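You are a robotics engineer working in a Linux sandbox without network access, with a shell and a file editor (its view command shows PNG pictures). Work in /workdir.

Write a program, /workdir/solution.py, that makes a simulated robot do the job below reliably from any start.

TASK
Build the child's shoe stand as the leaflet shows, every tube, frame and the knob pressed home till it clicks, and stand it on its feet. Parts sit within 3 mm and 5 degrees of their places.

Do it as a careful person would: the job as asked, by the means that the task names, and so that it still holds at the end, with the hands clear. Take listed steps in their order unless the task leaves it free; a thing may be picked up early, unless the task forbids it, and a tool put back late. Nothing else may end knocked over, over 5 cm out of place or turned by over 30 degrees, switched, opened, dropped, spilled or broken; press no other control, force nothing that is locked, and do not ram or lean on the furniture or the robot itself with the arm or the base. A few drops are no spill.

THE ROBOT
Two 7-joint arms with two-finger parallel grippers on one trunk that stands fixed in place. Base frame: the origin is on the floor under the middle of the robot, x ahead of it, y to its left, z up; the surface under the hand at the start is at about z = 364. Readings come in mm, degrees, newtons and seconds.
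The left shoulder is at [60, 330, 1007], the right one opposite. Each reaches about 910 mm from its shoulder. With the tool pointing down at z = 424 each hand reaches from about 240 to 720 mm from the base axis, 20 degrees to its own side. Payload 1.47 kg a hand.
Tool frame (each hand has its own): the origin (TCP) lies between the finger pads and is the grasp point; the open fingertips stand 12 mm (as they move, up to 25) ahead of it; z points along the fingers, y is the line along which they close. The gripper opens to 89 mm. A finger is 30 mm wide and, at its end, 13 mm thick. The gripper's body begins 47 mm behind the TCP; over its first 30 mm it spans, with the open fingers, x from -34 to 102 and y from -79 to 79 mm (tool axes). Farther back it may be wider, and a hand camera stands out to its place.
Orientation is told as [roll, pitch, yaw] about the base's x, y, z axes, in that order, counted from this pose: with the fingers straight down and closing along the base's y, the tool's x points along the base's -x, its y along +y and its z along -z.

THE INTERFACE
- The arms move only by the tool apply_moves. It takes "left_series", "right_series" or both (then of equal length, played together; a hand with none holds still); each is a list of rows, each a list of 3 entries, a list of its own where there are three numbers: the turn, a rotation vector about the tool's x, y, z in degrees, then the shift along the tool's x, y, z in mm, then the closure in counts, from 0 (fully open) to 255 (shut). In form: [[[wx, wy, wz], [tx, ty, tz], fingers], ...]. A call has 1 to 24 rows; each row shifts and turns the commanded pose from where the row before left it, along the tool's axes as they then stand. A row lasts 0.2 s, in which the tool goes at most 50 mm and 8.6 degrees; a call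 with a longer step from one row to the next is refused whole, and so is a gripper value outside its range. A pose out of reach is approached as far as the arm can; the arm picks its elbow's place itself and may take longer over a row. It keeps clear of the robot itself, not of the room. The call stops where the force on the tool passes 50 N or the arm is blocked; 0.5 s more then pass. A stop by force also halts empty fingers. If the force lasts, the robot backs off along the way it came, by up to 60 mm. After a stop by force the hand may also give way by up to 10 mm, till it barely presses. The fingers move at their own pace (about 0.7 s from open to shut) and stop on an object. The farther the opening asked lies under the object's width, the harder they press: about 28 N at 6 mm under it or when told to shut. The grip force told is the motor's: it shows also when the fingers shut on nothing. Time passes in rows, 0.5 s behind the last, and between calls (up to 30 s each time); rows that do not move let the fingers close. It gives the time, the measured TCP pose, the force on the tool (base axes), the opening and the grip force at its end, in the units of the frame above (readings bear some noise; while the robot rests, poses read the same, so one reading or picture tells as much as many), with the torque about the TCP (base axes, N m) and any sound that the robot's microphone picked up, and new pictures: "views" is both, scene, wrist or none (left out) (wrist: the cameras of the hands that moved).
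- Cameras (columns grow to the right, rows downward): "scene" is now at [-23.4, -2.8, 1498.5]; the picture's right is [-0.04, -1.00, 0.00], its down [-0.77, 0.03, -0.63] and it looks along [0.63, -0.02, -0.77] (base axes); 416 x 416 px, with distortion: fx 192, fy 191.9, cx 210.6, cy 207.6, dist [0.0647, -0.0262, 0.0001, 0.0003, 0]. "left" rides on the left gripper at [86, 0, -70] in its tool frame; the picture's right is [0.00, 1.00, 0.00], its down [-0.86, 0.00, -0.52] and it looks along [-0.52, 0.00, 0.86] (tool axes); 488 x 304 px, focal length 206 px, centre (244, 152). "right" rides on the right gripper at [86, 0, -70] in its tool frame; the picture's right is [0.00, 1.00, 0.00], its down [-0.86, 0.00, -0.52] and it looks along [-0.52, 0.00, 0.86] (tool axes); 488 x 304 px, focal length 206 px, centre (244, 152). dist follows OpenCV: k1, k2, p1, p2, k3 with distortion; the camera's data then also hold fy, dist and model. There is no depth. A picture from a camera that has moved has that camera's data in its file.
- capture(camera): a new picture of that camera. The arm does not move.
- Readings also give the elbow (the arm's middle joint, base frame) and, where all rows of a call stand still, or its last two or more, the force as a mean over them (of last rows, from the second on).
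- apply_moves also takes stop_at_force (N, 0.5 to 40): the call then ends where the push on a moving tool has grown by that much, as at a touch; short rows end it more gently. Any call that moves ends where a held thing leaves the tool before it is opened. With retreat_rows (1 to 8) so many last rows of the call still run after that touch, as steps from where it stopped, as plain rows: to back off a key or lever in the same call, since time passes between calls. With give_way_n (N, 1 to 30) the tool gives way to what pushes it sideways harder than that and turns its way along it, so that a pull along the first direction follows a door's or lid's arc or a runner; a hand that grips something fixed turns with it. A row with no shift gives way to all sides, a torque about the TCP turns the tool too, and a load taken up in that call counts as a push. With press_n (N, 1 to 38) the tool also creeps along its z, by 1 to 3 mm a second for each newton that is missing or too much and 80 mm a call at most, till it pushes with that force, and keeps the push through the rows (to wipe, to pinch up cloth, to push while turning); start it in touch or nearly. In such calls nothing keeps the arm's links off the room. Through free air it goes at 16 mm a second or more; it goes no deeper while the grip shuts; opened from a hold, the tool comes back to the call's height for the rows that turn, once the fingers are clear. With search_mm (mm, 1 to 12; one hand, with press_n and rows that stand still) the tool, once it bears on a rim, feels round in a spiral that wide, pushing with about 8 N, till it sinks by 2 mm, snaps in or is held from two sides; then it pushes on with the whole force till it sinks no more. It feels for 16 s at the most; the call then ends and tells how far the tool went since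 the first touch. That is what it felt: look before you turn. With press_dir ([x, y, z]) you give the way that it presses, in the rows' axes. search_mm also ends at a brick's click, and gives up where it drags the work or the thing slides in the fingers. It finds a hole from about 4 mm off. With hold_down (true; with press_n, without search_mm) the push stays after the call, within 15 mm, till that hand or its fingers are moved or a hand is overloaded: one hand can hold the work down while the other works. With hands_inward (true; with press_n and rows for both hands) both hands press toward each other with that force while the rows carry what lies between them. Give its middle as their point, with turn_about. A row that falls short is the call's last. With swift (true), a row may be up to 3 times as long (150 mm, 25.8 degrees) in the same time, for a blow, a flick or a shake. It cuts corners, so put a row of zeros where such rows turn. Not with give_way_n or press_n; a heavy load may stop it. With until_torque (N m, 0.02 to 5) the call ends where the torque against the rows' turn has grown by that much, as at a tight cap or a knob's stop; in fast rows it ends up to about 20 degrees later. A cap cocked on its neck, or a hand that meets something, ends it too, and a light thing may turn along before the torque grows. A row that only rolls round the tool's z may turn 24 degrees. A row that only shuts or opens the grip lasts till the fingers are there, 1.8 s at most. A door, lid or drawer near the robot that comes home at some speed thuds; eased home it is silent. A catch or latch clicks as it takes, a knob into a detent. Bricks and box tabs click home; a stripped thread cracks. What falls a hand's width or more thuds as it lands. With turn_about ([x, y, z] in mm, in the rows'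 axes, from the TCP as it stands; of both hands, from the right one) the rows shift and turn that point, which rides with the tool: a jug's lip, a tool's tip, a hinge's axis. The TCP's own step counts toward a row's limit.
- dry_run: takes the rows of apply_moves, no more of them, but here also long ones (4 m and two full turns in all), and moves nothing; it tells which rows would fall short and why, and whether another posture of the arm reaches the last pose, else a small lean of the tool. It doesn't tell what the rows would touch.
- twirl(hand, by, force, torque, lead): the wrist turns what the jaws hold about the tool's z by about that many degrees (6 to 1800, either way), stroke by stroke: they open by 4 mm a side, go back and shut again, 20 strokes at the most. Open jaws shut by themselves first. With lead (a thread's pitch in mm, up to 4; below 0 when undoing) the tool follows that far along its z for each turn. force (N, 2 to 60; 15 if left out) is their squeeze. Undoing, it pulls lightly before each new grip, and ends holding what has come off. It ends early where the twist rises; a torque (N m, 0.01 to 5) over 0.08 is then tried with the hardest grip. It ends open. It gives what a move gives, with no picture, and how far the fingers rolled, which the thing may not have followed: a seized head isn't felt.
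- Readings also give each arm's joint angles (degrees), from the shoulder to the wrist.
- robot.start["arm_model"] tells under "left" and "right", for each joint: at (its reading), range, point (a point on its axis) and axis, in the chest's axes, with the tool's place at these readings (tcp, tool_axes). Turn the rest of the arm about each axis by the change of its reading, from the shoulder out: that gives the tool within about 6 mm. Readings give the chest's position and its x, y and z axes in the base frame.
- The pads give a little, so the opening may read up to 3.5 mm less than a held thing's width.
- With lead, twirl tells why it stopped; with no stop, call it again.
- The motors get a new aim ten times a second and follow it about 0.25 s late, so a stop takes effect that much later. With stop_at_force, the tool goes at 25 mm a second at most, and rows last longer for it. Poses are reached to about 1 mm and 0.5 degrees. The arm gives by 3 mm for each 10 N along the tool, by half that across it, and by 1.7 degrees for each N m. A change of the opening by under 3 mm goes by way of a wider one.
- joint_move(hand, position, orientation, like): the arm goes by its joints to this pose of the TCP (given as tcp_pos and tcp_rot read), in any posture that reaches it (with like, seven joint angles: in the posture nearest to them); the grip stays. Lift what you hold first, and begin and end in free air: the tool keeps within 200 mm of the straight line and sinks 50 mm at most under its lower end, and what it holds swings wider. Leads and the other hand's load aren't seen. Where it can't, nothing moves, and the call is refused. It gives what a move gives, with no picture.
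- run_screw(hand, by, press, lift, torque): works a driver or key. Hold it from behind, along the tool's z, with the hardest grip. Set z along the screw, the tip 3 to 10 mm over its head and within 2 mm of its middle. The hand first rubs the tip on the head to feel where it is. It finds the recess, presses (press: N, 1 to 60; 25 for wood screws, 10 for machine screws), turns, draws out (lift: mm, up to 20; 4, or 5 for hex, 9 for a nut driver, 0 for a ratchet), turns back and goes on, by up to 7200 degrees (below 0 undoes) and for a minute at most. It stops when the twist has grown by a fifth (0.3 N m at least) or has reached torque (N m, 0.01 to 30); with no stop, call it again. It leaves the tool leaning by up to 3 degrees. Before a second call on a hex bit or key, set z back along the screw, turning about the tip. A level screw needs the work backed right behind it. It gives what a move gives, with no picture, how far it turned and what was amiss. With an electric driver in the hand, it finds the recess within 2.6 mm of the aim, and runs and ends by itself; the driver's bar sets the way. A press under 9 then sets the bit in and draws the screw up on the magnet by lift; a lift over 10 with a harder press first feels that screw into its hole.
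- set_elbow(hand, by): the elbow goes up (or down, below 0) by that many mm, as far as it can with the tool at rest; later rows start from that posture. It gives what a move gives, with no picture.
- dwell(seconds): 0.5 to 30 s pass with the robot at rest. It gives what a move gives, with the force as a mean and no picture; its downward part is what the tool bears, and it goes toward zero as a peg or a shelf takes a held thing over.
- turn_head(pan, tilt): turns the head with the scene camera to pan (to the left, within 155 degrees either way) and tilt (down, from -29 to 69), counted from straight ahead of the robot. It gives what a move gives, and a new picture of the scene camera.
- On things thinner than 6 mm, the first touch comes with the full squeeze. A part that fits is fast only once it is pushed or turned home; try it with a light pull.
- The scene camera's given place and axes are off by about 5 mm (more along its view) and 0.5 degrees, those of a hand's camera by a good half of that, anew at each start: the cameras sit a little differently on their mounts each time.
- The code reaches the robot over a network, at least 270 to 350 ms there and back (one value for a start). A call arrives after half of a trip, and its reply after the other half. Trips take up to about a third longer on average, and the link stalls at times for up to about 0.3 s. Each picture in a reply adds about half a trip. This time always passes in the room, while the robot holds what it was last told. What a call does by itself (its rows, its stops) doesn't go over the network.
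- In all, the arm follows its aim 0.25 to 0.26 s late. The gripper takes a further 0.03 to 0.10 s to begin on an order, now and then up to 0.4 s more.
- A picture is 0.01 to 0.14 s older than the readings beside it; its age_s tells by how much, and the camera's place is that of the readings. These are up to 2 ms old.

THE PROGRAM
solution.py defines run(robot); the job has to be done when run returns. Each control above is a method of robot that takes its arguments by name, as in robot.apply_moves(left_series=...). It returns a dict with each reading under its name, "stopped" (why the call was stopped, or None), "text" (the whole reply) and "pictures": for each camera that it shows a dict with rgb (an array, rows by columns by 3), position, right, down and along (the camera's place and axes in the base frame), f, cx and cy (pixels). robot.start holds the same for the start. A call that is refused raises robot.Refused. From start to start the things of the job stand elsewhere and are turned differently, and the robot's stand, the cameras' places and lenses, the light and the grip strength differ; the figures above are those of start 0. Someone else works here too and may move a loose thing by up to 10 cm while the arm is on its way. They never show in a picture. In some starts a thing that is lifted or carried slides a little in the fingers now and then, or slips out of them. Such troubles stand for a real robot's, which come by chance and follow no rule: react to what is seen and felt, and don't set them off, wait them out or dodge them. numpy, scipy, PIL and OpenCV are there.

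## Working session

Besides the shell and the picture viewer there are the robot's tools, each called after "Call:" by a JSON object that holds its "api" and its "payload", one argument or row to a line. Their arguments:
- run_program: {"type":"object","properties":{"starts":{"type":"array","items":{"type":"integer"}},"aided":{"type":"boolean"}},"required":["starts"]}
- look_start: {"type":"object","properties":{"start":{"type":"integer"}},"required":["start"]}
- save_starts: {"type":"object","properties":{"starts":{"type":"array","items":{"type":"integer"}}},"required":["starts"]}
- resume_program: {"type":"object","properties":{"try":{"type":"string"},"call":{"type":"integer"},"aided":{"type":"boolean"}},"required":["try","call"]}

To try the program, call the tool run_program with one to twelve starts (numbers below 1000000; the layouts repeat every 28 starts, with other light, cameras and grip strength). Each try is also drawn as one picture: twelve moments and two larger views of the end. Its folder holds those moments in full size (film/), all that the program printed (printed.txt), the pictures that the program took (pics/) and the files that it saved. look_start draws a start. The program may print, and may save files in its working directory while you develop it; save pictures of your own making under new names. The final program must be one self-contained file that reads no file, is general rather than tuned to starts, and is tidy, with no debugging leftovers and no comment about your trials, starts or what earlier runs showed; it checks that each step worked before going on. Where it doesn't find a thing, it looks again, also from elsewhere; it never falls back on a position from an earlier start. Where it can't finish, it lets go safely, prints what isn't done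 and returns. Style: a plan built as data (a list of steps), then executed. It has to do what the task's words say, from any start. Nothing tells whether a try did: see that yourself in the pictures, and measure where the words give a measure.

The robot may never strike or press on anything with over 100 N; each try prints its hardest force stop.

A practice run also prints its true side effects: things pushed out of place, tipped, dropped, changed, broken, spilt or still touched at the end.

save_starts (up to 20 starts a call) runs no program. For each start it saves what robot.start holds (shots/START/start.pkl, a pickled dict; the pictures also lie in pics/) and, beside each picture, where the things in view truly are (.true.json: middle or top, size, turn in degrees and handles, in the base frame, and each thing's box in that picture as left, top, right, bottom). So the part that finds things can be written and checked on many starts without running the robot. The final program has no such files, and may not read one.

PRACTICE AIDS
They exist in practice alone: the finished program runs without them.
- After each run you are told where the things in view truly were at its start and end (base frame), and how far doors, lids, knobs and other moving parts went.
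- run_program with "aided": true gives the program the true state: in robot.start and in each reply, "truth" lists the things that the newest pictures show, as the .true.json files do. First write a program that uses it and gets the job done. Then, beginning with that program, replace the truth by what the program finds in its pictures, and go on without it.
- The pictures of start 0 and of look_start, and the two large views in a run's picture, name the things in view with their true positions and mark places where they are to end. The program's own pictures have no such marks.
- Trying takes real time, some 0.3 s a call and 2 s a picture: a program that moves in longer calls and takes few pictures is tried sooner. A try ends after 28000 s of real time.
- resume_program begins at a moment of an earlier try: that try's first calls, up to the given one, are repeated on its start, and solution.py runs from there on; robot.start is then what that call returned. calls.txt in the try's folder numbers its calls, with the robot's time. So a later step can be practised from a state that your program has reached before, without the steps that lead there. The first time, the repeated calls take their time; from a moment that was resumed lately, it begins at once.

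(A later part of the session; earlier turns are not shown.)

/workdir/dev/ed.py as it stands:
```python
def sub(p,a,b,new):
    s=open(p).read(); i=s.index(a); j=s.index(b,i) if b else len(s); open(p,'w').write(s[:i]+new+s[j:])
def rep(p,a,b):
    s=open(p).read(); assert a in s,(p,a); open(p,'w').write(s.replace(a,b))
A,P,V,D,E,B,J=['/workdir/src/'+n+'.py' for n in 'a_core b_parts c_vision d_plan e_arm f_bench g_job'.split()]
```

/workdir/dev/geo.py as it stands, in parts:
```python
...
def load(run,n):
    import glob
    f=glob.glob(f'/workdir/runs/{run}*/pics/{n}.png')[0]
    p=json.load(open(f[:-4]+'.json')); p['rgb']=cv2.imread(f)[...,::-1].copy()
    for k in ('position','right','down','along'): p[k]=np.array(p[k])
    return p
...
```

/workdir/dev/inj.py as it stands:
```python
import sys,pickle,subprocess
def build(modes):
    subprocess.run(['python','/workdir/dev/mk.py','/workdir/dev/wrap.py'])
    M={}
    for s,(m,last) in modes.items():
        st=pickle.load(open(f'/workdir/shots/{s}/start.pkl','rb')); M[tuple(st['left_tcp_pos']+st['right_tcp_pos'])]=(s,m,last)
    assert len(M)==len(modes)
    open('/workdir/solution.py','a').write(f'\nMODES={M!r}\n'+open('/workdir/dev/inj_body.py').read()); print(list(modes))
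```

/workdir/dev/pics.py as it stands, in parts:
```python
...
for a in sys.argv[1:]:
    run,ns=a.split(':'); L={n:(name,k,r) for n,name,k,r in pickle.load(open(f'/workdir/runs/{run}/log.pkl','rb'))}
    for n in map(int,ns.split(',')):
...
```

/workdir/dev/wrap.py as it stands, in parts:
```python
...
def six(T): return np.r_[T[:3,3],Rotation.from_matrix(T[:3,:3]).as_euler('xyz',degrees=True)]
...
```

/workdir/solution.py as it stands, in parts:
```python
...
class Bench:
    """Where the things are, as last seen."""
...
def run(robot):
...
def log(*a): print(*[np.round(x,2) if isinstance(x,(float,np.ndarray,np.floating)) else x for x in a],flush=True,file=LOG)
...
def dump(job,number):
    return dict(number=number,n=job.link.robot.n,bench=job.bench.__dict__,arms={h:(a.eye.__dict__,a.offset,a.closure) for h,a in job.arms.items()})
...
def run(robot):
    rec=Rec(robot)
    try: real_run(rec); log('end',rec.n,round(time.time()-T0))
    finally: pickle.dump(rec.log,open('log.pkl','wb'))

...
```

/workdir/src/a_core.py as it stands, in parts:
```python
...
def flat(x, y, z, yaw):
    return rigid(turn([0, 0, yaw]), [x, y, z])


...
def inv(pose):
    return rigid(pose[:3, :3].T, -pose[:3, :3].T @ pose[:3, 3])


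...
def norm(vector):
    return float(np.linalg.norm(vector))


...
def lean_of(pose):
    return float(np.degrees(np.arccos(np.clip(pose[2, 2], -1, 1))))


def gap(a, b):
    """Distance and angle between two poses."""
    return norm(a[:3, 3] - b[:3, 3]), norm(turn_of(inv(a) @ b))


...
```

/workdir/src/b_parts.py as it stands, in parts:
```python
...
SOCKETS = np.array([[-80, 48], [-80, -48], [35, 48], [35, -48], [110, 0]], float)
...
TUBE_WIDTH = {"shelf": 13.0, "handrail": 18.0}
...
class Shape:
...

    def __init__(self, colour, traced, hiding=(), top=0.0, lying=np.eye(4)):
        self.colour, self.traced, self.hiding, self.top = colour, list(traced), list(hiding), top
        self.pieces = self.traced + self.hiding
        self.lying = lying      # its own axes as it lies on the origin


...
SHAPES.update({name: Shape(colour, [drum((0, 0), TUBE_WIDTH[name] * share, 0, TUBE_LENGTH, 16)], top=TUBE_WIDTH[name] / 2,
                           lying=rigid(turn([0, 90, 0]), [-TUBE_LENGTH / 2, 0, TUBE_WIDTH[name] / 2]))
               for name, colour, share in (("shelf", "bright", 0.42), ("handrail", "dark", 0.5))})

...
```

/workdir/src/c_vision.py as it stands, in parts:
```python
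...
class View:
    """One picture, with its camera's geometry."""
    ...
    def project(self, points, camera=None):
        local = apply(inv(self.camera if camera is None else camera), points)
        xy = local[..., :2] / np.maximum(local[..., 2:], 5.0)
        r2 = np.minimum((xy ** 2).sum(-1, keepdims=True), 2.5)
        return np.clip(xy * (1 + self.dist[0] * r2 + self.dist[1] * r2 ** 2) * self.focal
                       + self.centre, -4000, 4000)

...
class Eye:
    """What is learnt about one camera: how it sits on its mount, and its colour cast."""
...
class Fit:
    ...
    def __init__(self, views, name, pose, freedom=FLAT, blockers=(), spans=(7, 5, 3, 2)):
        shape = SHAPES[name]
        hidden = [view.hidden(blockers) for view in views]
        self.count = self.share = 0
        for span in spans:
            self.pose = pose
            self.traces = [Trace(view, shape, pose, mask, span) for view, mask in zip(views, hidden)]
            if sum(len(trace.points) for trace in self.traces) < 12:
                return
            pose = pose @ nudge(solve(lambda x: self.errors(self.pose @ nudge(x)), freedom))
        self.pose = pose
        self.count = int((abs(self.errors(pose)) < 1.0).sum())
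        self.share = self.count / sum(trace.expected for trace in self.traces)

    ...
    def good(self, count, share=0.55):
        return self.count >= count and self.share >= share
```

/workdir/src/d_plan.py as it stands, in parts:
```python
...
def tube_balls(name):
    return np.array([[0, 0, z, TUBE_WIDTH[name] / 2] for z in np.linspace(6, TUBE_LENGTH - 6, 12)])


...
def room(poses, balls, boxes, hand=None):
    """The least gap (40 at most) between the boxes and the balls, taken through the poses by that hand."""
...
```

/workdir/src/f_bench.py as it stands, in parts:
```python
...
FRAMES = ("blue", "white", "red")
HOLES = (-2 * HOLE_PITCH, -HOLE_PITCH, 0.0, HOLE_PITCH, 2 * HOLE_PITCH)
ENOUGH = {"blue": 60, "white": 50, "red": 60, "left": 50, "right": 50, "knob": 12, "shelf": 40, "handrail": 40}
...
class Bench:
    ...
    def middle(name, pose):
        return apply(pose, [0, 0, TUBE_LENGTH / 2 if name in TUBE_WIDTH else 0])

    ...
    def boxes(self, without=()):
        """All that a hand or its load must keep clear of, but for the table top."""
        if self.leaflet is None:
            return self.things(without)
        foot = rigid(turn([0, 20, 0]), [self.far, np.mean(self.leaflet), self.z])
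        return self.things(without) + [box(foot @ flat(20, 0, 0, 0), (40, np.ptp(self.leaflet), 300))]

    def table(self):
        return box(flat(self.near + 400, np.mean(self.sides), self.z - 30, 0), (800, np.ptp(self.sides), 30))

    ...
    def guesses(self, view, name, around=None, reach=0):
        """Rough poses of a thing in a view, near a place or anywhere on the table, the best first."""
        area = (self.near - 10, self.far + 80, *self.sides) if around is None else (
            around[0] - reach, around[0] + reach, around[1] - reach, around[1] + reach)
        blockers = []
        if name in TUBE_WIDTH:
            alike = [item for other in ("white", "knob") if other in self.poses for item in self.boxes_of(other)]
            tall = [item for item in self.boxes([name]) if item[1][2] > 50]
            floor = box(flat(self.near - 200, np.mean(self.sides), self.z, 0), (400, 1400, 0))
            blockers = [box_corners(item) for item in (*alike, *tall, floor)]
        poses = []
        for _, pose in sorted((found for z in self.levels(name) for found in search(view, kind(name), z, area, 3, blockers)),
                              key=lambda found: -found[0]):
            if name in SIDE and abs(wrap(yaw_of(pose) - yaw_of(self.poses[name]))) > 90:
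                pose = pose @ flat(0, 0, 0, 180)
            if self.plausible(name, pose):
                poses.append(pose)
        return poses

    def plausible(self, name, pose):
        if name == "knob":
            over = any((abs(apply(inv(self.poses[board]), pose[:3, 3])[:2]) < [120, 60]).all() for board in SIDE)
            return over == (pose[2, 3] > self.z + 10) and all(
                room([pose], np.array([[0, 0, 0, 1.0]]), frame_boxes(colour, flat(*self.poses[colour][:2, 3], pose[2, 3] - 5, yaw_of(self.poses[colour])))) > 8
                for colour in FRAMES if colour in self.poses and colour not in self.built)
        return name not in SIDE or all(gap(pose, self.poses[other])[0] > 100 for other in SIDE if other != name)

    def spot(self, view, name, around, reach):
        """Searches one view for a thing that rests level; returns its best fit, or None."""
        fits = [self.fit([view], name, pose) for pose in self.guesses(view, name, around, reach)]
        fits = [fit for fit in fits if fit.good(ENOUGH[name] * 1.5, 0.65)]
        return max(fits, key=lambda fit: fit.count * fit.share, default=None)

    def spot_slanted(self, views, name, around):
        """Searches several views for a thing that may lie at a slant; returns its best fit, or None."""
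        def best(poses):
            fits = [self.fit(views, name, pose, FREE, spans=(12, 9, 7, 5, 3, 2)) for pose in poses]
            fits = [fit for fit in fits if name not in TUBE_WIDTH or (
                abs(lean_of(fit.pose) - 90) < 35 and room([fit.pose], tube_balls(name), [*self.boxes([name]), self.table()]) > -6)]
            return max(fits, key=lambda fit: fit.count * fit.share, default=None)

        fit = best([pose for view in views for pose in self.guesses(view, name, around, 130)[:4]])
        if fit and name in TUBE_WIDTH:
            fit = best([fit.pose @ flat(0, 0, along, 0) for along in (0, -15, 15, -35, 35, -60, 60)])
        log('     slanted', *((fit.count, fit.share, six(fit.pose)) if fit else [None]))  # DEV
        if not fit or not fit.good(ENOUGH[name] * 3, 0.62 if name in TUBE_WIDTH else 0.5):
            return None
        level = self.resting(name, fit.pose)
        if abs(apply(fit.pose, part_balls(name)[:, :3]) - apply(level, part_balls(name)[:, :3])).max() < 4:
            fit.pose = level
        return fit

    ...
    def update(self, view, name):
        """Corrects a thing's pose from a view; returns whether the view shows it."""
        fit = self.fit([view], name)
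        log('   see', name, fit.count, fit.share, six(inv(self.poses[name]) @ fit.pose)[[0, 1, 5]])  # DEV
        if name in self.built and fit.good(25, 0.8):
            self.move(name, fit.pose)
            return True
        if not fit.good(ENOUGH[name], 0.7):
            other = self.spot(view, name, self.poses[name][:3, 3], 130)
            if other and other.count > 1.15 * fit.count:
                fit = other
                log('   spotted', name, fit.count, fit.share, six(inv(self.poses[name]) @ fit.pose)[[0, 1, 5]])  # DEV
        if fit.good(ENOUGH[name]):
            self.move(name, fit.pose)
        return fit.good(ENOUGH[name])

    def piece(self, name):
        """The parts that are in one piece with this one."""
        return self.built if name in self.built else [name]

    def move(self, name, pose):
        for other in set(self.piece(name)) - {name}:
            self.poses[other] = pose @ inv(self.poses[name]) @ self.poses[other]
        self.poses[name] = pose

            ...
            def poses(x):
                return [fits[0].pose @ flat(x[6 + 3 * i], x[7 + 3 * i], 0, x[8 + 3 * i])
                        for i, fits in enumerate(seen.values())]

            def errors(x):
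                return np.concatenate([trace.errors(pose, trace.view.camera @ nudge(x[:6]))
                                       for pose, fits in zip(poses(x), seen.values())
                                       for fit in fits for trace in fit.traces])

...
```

View /tmp/a.png

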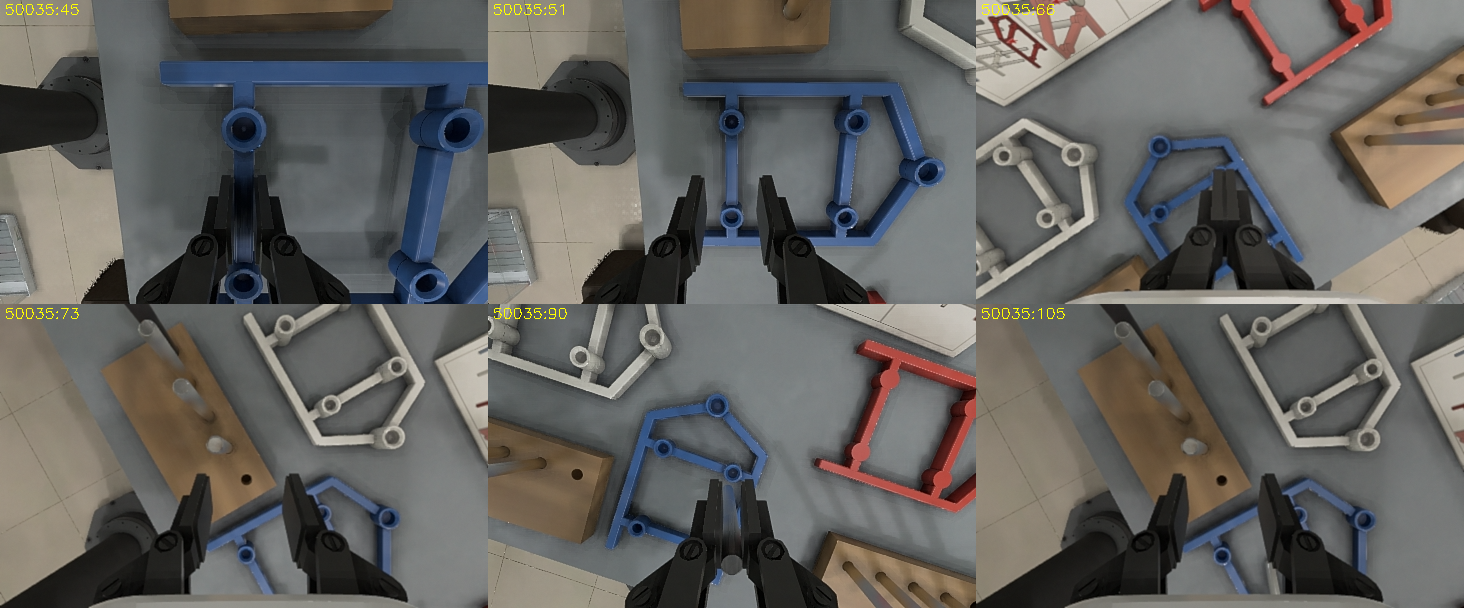

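```bash
cd /workdir; cp solution.py bak/sol_021.py; mkdir -p /tmp/rp cases; cat > dev/replay.py <<'E'
import sys,pickle,os,copy
sol,run_=sys.argv[1:3]; tag=os.path.basename(run_); s=tag.split('start')[1]
L=pickle.load(open(run_+'/log.pkl','rb')); src=open(sol).read()
os.makedirs('/tmp/rp/'+tag,exist_ok=True); st=pickle.load(open(f'/workdir/shots/{s}/start.pkl','rb')); os.chdir('/tmp/rp/'+tag)
exec(src)
class Fake:
    class Refused(Exception): pass
    start=st; i=0
    def __getattr__(s,name):
        def f(**k):
            n,nm,kk,r=L[Fake.i]; Fake.i+=1; assert nm==name,(n,nm,name); return r
        return f
real=Bench.spot_slanted; C=[]
def hook(self,views,name,around):
    T=[t for n,nm,k,r in L[max(0,Fake.i-40):Fake.i+40] if nm=='capture' for t in r.get('truth') or [] if t.get('tilt',0)>20 and 'tube' in t['name']]
    C.append(dict(bench=copy.deepcopy(self.__dict__),views=[{k:(v if k!='eye' else dict(v.__dict__)) for k,v in w.__dict__.items() if k!='maps'} for w in views],name=name,around=around,n=Fake.i,
      truth=[t for n,nm,k,r in L[max(0,Fake.i-9):Fake.i] if nm=='capture' for t in r.get('truth') or [] if t.get('tilt',0)>20 and 'tube' in t['name']][-1:]))
    for v in C[-1]['views']: v['rgb']=v['rgb'].astype('uint8')
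    return real(self,views,name,around)
Bench.spot_slanted=hook
try: run(Fake())
except Exception as e: print('ERR',repr(e))
pickle.dump(C,open(f'/workdir/cases/{tag}.pkl','wb')); print(tag,len(C))
E
nproc; for r in runs/021_start5002* runs/021_start5003[567]; do echo $r; done | OMP_NUM_THREADS=1 OPENBLAS_NUM_THREADS=1 xargs -P 4 -I{} python dev/replay.py /workdir/bak/sol_021.py /workdir/{} | grep -v "^The shoe"; grep -h "   see " runs/019*/log.txt | awk '{k=$2; n[k]++; if($4<0.7) l[k]++} END{for(k in n) print k,n[k],l[k]}'; grep -h spotted runs/01[5-9]*/log.txt runs/02*/log.txt
```

```text
2
021_start50025 1
021_start50020 2
021_start50022 3
021_start50021 8
021_start50026 2
021_start50029 2
021_start50035 2
021_start50036 1
021_start50037 3
left 60 
red 66 2
white 90 16
right 58 
knob 11 2
blue 97 
   spotted red 490 0.93 [-72.92 -33.91  -0.17]
   spotted knob 36 1.0 [62.65  1.81 -0.  ]
   spotted blue 249 0.75 [-16.71 -56.4    5.19]
   spotted blue 189 0.76 [ -39.83  -96.15 -175.09]
```

```bash
cd /workdir; cat > dev/t9.py <<'E'
import sys,pickle,glob,time
exec(''.join(l for f in sorted(glob.glob('/workdir/src/*.py')) for l in open(f) if not l.rstrip().endswith('# DEV')))
np.set_printoptions(suppress=True,linewidth=200)
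def load(c):
    b=Bench(); b.__dict__.update(c['bench']); vs=[]
    for d in c['views']:
        v=View.__new__(View); v.__dict__.update(d); v.rgb=v.rgb.astype('float32'); v.maps={}; e=Eye(); e.__dict__.update(d['eye']); v.eye=e; vs.append(v)
    return b,vs
def cases(pat='*'):
    for f in sorted(glob.glob(f'/workdir/cases/{pat}.pkl')):
        for c in pickle.load(open(f,'rb')): yield f[-9:-4]+':'+str(c['n']),c
if __name__=='__main__':
    ims=[]
    for tag,c in cases():
        b,vs=load(c); F=[]; real=Bench.fit
        def fit(self,*a,**k): f=real(self,*a,**k); F.append(f); return f
        Bench.fit=fit; t0=time.time(); r=b.spot_slanted(vs,c['name'],c['around']); Bench.fit=real
        T=c['truth'][0]['centre'] if c['truth'] else [0,0,0]
        ok=[f for f in F if f.count and abs(lean_of(f.pose)-90)<35 and room([f.pose], tube_balls(c['name']), [*b.boxes([c['name']]), b.table()]) > -6]
        d=lambda f:norm(b.middle(c['name'],f.pose)-T)
        tr=max([f for f in ok if d(f)<12],key=lambda f:f.count*f.share,default=None); fa=max([f for f in ok if d(f)>60],key=lambda f:f.count*f.share,default=None)
        g=lambda f:'--' if f is None else '%d %.2f %s'%(f.count,f.share,np.round(b.middle(c['name'],f.pose)).astype(int))
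        print(tag,'dist %.0f'%norm((np.array(T)-c['around'])[:2]),'found' if r else 'NONE ','true',g(tr),'| false',g(fa),'%.0fs'%(time.time()-t0))
        if tr and tr.share<0.68:
            row=[]
            for t in tr.traces:
                p=t.view.project(b.middle(c['name'],tr.pose)[None])[0].astype(int); im=cv2.resize(t.view.rgb.astype('uint8'),None,fx=2,fy=2,interpolation=cv2.INTER_CUBIC)
                for q,e in zip(t.pixels,t.errors(tr.pose)): cv2.circle(im,tuple(np.round(q*2+0.5).astype(int)),0,(0,255,0) if abs(e)<1 else (255,0,0),-1)
                im=np.pad(im,((300,300),(300,300),(0,0))); x,y=p*2+300; row.append(im[y-120:y+120,x-120:x+120])
            ims.append(np.hstack(row+[row[0]*0]*(3-len(row))))
    ims+=[ims[0]*0]*(len(ims)%2); cv2.imwrite('/tmp/a.png',np.vstack([np.hstack(ims[i:i+2]) for i in range(0,len(ims),2)])[...,::-1])
E
python dev/t9.py
```

```text
50020:93 dist 143 found true 203 0.68 [638 -51 756] | false 76 0.24 [626 127 810] 2s
50020:180 dist 198 found true 140 0.65 [609 -71 766] | false 75 0.33 [581  96 750] 3s
50021:109 dist 30 found true 215 0.72 [700 125 756] | false 65 0.23 [708  22 759] 3s
50021:196 dist 176 NONE  true -- | false 99 0.46 [518  17 742] 3s
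50021:205 dist 177 NONE  true 132 0.57 [721 356 765] | false 96 0.42 [518  78 749] 3s
50021:215 dist 179 NONE  true 90 0.43 [718 356 766] | false 30 0.21 [942 143 759] 3s
50021:224 dist 364 NONE  true -- | false 107 0.46 [644 -74 755] 2s
50021:233 dist 122 NONE  true 110 0.62 [717 356 768] | false 66 0.26 [628 339 781] 2s
50021:242 dist 365 NONE  true -- | false 87 0.44 [916 -99 784] 2s
50021:251 dist 124 found true 156 0.68 [718 356 768] | false -- 3s
50022:90 dist 218 NONE  true -- | false 55 0.24 [588  95 752] 3s
50022:98 dist 137 found true 219 0.86 [ 621 -129  746] | false 108 0.39 [557 -94 743] 3s
50022:165 dist 65 found true 177 0.66 [644 111 767] | false 91 0.36 [634  17 749] 3s
50025:109 dist 102 found true 191 0.72 [743 141 758] | false 44 0.16 [676 236 777] 3s
50026:94 dist 28 found true 176 0.70 [674  89 760] | false 110 0.36 [659  30 781] 3s
50026:178 dist 61 found true 196 0.70 [586  90 759] | false 92 0.36 [592  15 764] 3s
50029:90 dist 102 found true 138 0.65 [754   9 755] | false 66 0.24 [563 -48 771] 3s
50029:155 dist 43 found true 228 0.81 [723 167 747] | false 66 0.31 [582 104 747] 3s
50035:128 dist 91 NONE  true 149 0.56 [ 644 -104  758] | false 85 0.34 [ 621 -171  778] 3s
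50035:137 dist 30 found true 179 0.63 [ 643 -102  760] | false 93 0.40 [ 515 -225  778] 3s
50036:109 dist 118 found true 195 0.88 [800  92 746] | false 78 0.32 [628  12 752] 3s
50037:95 dist 71 NONE  true 151 0.56 [679  -2 753] | false 58 0.19 [625  90 784] 3s
50037:103 dist 72 NONE  true 179 0.62 [679  -3 755] | false 108 0.42 [ 516 -108  745] 2s
50037:112 dist 226 found true 124 0.64 [678  -2 756] | false 99 0.35 [673  60 763] 3s
```

View /tmp/a.png

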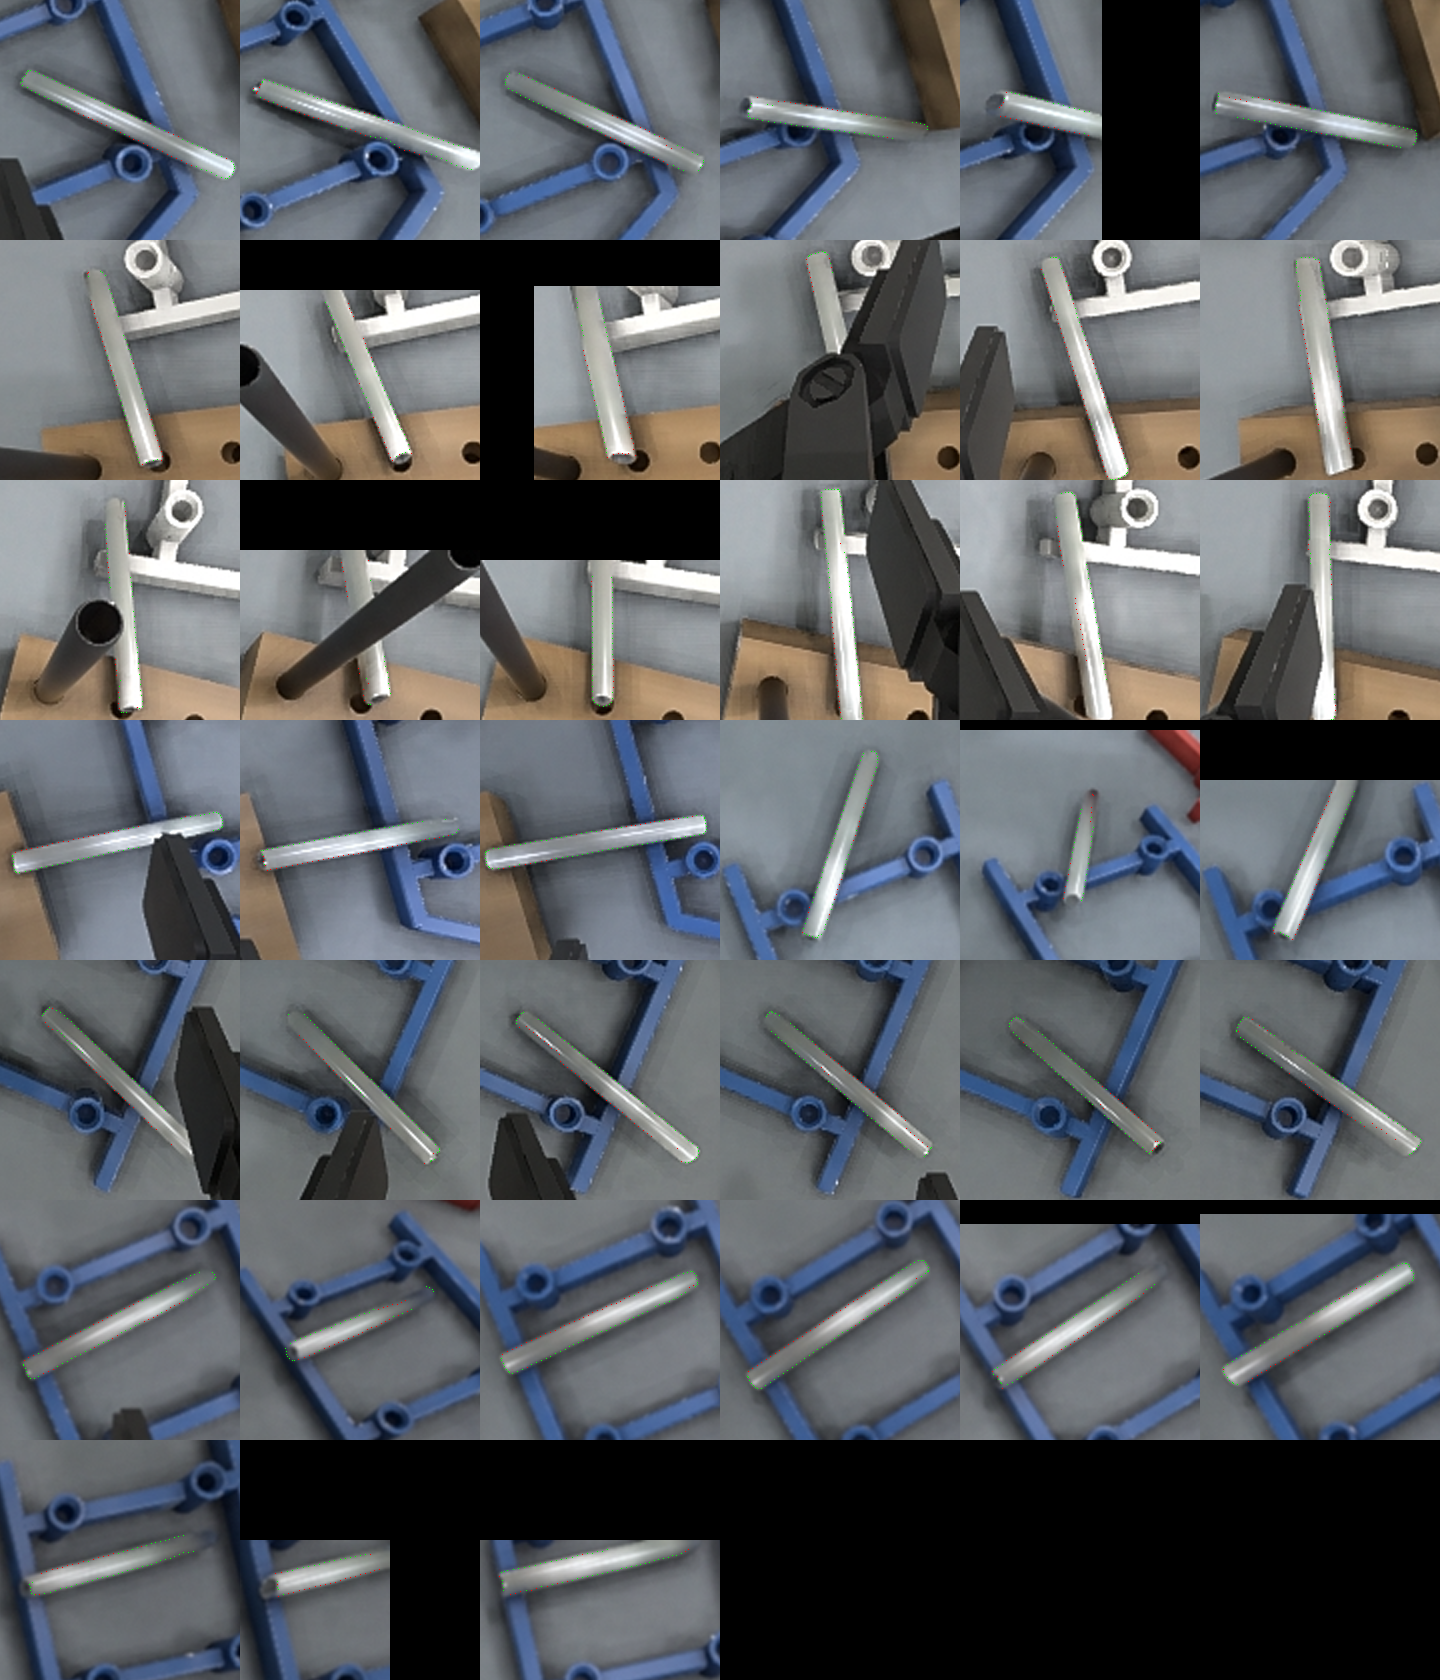

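```bash
cd /workdir; cat > dev/t10.py <<'E'
import sys; sys.path.insert(0,'/workdir/dev')
from t9 import *
for tag,c in cases():
    b,vs=load(c); F=[]; real=Bench.fit
    def fit(self,*a,**k): f=real(self,*a,**k); F.append(f); return f
    Bench.fit=fit; r=b.spot_slanted(vs,c['name'],c['around']); Bench.fit=real
    T=c['truth'][0]['centre'] if c['truth'] else [0,0,0]
    ok=[f for f in F if f.count and abs(lean_of(f.pose)-90)<35 and room([f.pose], tube_balls(c['name']), [*b.boxes([c['name']]), b.table()]) > -6]
    d=lambda f:norm(b.middle(c['name'],f.pose)-T)
    def m(f):
        e=abs(f.errors(f.pose)); ex=sum(t.expected for t in f.traces)
        return '%3d %.2f  %.2f %.2f'%(f.count,f.share,(e<1.5).sum()/ex,(e<2).sum()/ex)
    tr=max([f for f in ok if d(f)<12],key=lambda f:f.count*f.share,default=None); fa=max([f for f in ok if d(f)>60],key=lambda f:f.count*f.share,default=None)
    print(tag,m(tr) if tr else ' '*19,'|',m(fa) if fa else '')
E
python dev/t10.py
```

```text
50020:93 203 0.68  0.95 0.97 |  76 0.24  0.27 0.30
50020:180 140 0.65  0.74 0.85 |  75 0.33  0.34 0.36
50021:109 215 0.72  0.89 0.91 |  65 0.23  0.34 0.44
50021:196                     |  99 0.46  0.50 0.53
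50021:205 132 0.57  0.85 0.89 |  96 0.42  0.46 0.50
50021:215  90 0.43  0.88 0.97 |  30 0.21  0.30 0.36
50021:224                     | 107 0.46  0.52 0.63
50021:233 110 0.62  0.78 0.82 |  66 0.26  0.34 0.38
50021:242                     |  87 0.44  0.47 0.48
50021:251 156 0.68  0.81 0.89 | 
50022:90                     |  55 0.24  0.33 0.36
50022:98 219 0.86  0.95 0.98 | 108 0.39  0.44 0.46
50022:165 177 0.66  0.93 0.96 |  91 0.36  0.47 0.57
50025:109 191 0.72  0.88 0.93 |  44 0.16  0.22 0.27
50026:94 176 0.70  0.93 0.96 | 110 0.36  0.47 0.49
50026:178 196 0.70  0.90 0.90 |  92 0.36  0.44 0.53
50029:90 138 0.65  0.87 0.92 |  66 0.24  0.29 0.32
50029:155 228 0.81  0.99 1.00 |  66 0.31  0.35 0.36
50035:128 149 0.56  0.70 0.85 |  85 0.34  0.44 0.50
50035:137 179 0.63  0.83 0.88 |  93 0.40  0.44 0.49
50036:109 195 0.88  0.97 0.97 |  78 0.32  0.39 0.47
50037:95 151 0.56  0.82 0.91 |  58 0.19  0.25 0.31
50037:103 179 0.62  0.89 0.94 | 108 0.42  0.49 0.51
50037:112 124 0.64  0.82 0.90 |  99 0.35  0.48 0.52
```

```bash
cd /workdir; cat > /tmp/e2.py <<'E'
import sys; sys.path.insert(0,'/workdir/dev')
from ed import *
rep(P,'''top=0.0, lying=np.eye(4)):
        self.colour, self.traced, self.hiding, self.top = colour, list(traced), list(hiding), top
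        self.pieces = self.traced + self.hiding
        self.lying = lying      # its own axes as it lies on the origin
''','''top=0.0, lying=np.eye(4), blur=1.0):
        self.colour, self.traced, self.hiding, self.top = colour, list(traced), list(hiding), top
        self.pieces = self.traced + self.hiding
        self.lying = lying      # its own axes as it lies on the origin
        self.blur = blur        # by how many pixels its edges may seem off
''')
rep(P,'''TUBE_WIDTH[name] / 2]))
''','''TUBE_WIDTH[name] / 2]), blur=2.0)
''')
rep(V,'abs(self.errors(pose)) < 1.0','abs(self.errors(pose)) < shape.blur')
rep(B,'0.62 if name in TUBE_WIDTH','0.74 if name in TUBE_WIDTH')
rep(B,'''            if self.plausible(name, pose):
                poses.append(pose)
        return poses
''','''            if self.plausible(name, pose):
                poses.append(pose)
        return poses
''')
rep(B,'''        fits = [self.fit([view], name, pose) for pose in self.guesses(view, name, around, reach)]
''','''        fits = [self.fit([view], name, pose) for pose in self.guesses(view, name, around, reach)]
        if name in FRAMES:
            fits += [self.fit([view], name, fit.pose @ END_FOR_END) for fit in fits]
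''')
rep(B,'''        if fit and name in TUBE_WIDTH:
            fit = best([fit.pose @ flat(0, 0, along, 0) for along in (0, -15, 15, -35, 35, -60, 60)])
''','''        if fit and name in TUBE_WIDTH:
            fit = best([fit.pose @ flat(0, 0, along, 0) for along in (0, -15, 15, -35, 35, -60, 60)])
        elif fit:
            fit = best([fit.pose, fit.pose @ END_FOR_END])
''')
sub(B,'''        """Corrects a thing's pose from a view;''','    def piece(','''        """Corrects a thing's pose from a view; returns whether the view shows it about where it was."""
        fit = self.fit([view], name)
        log('   see', name, fit.count, fit.share, six(inv(self.poses[name]) @ fit.pose)[[0, 1, 5]])  # DEV
        enough = 25 if name in self.built and fit.share >= 0.8 else ENOUGH[name]
        if not fit.good(enough, 0.7):
            other = self.spot(view, name, self.poses[name][:3, 3], 130)
            if other and other.count > 1.15 * fit.count:
                log('   spotted', name, other.count, other.share, six(inv(self.poses[name]) @ other.pose)[[0, 1, 5]])  # DEV
                distance, turned = gap(other.pose, self.poses[name])
                self.move(name, other.pose)
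                return distance < 20 and turned < 20
        if fit.good(enough):
            self.move(name, fit.pose)
        return fit.good(enough)

''')
rep(B,'''HOLES = (''','''END_FOR_END = flat(SOCKETS[0, 0] + SOCKETS[2, 0], 0, 0, 180)       # a frame looks much the same turned so
HOLES = (''')
E
python /tmp/e2.py; grep -n "def approach" -A18 src/g_job.py; cat > /tmp/b.py <<'E'
import sys; sys.path.insert(0,'/workdir/dev')
from inj import *
build({50020:({7:'d',8:'d'},8),50021:({7:'d',9:'d'},9),50022:({7:'d',10:'d'},10),50024:({7:'d',11:'d'},11),50026:({8:'d',12:'d'},12),50029:({9:'d',13:'d'},13),
 50032:({10:'d',13:'d'},13),50033:({13:'d',14:'d'},14),50034:({13:'d',14:'d'},14),50035:({14:'d'},15),50036:({14:'d',15:'d'},15),50037:({11:'d',15:'d'},15)})
E
python /tmp/b.py
```

```text
170:    def approach(self, name, choose):
171-        """Brings a hand to where choose() wants it, looks, and goes on till the thing stays put."""
172-        bench, sure = self.bench, False
173-        if name not in bench.poses:
174-            self.find(name)
175-        for _ in range(5):
176-            arm, hover, choice = choose()
177-            before = bench.poses[name]
178-            self.travel(arm, hover)
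179-            shown = bench.update(self.look(arm), name)
180-            if not shown and not sure:
181-                self.find(name)
182-            distance, turned = gap(before, bench.poses[name])
183-            if (shown or sure) and distance < 12 and turned < 5:
184-                return arm, choice
185-            sure = distance < 5 and turned < 2
186-        raise Trouble(f"{NAMES[name]} did not stay in place")
187-
188-    def review(self):
[50020, 50021, 50022, 50024, 50026, 50029, 50032, 50033, 50034, 50035, 50036, 50037]
```

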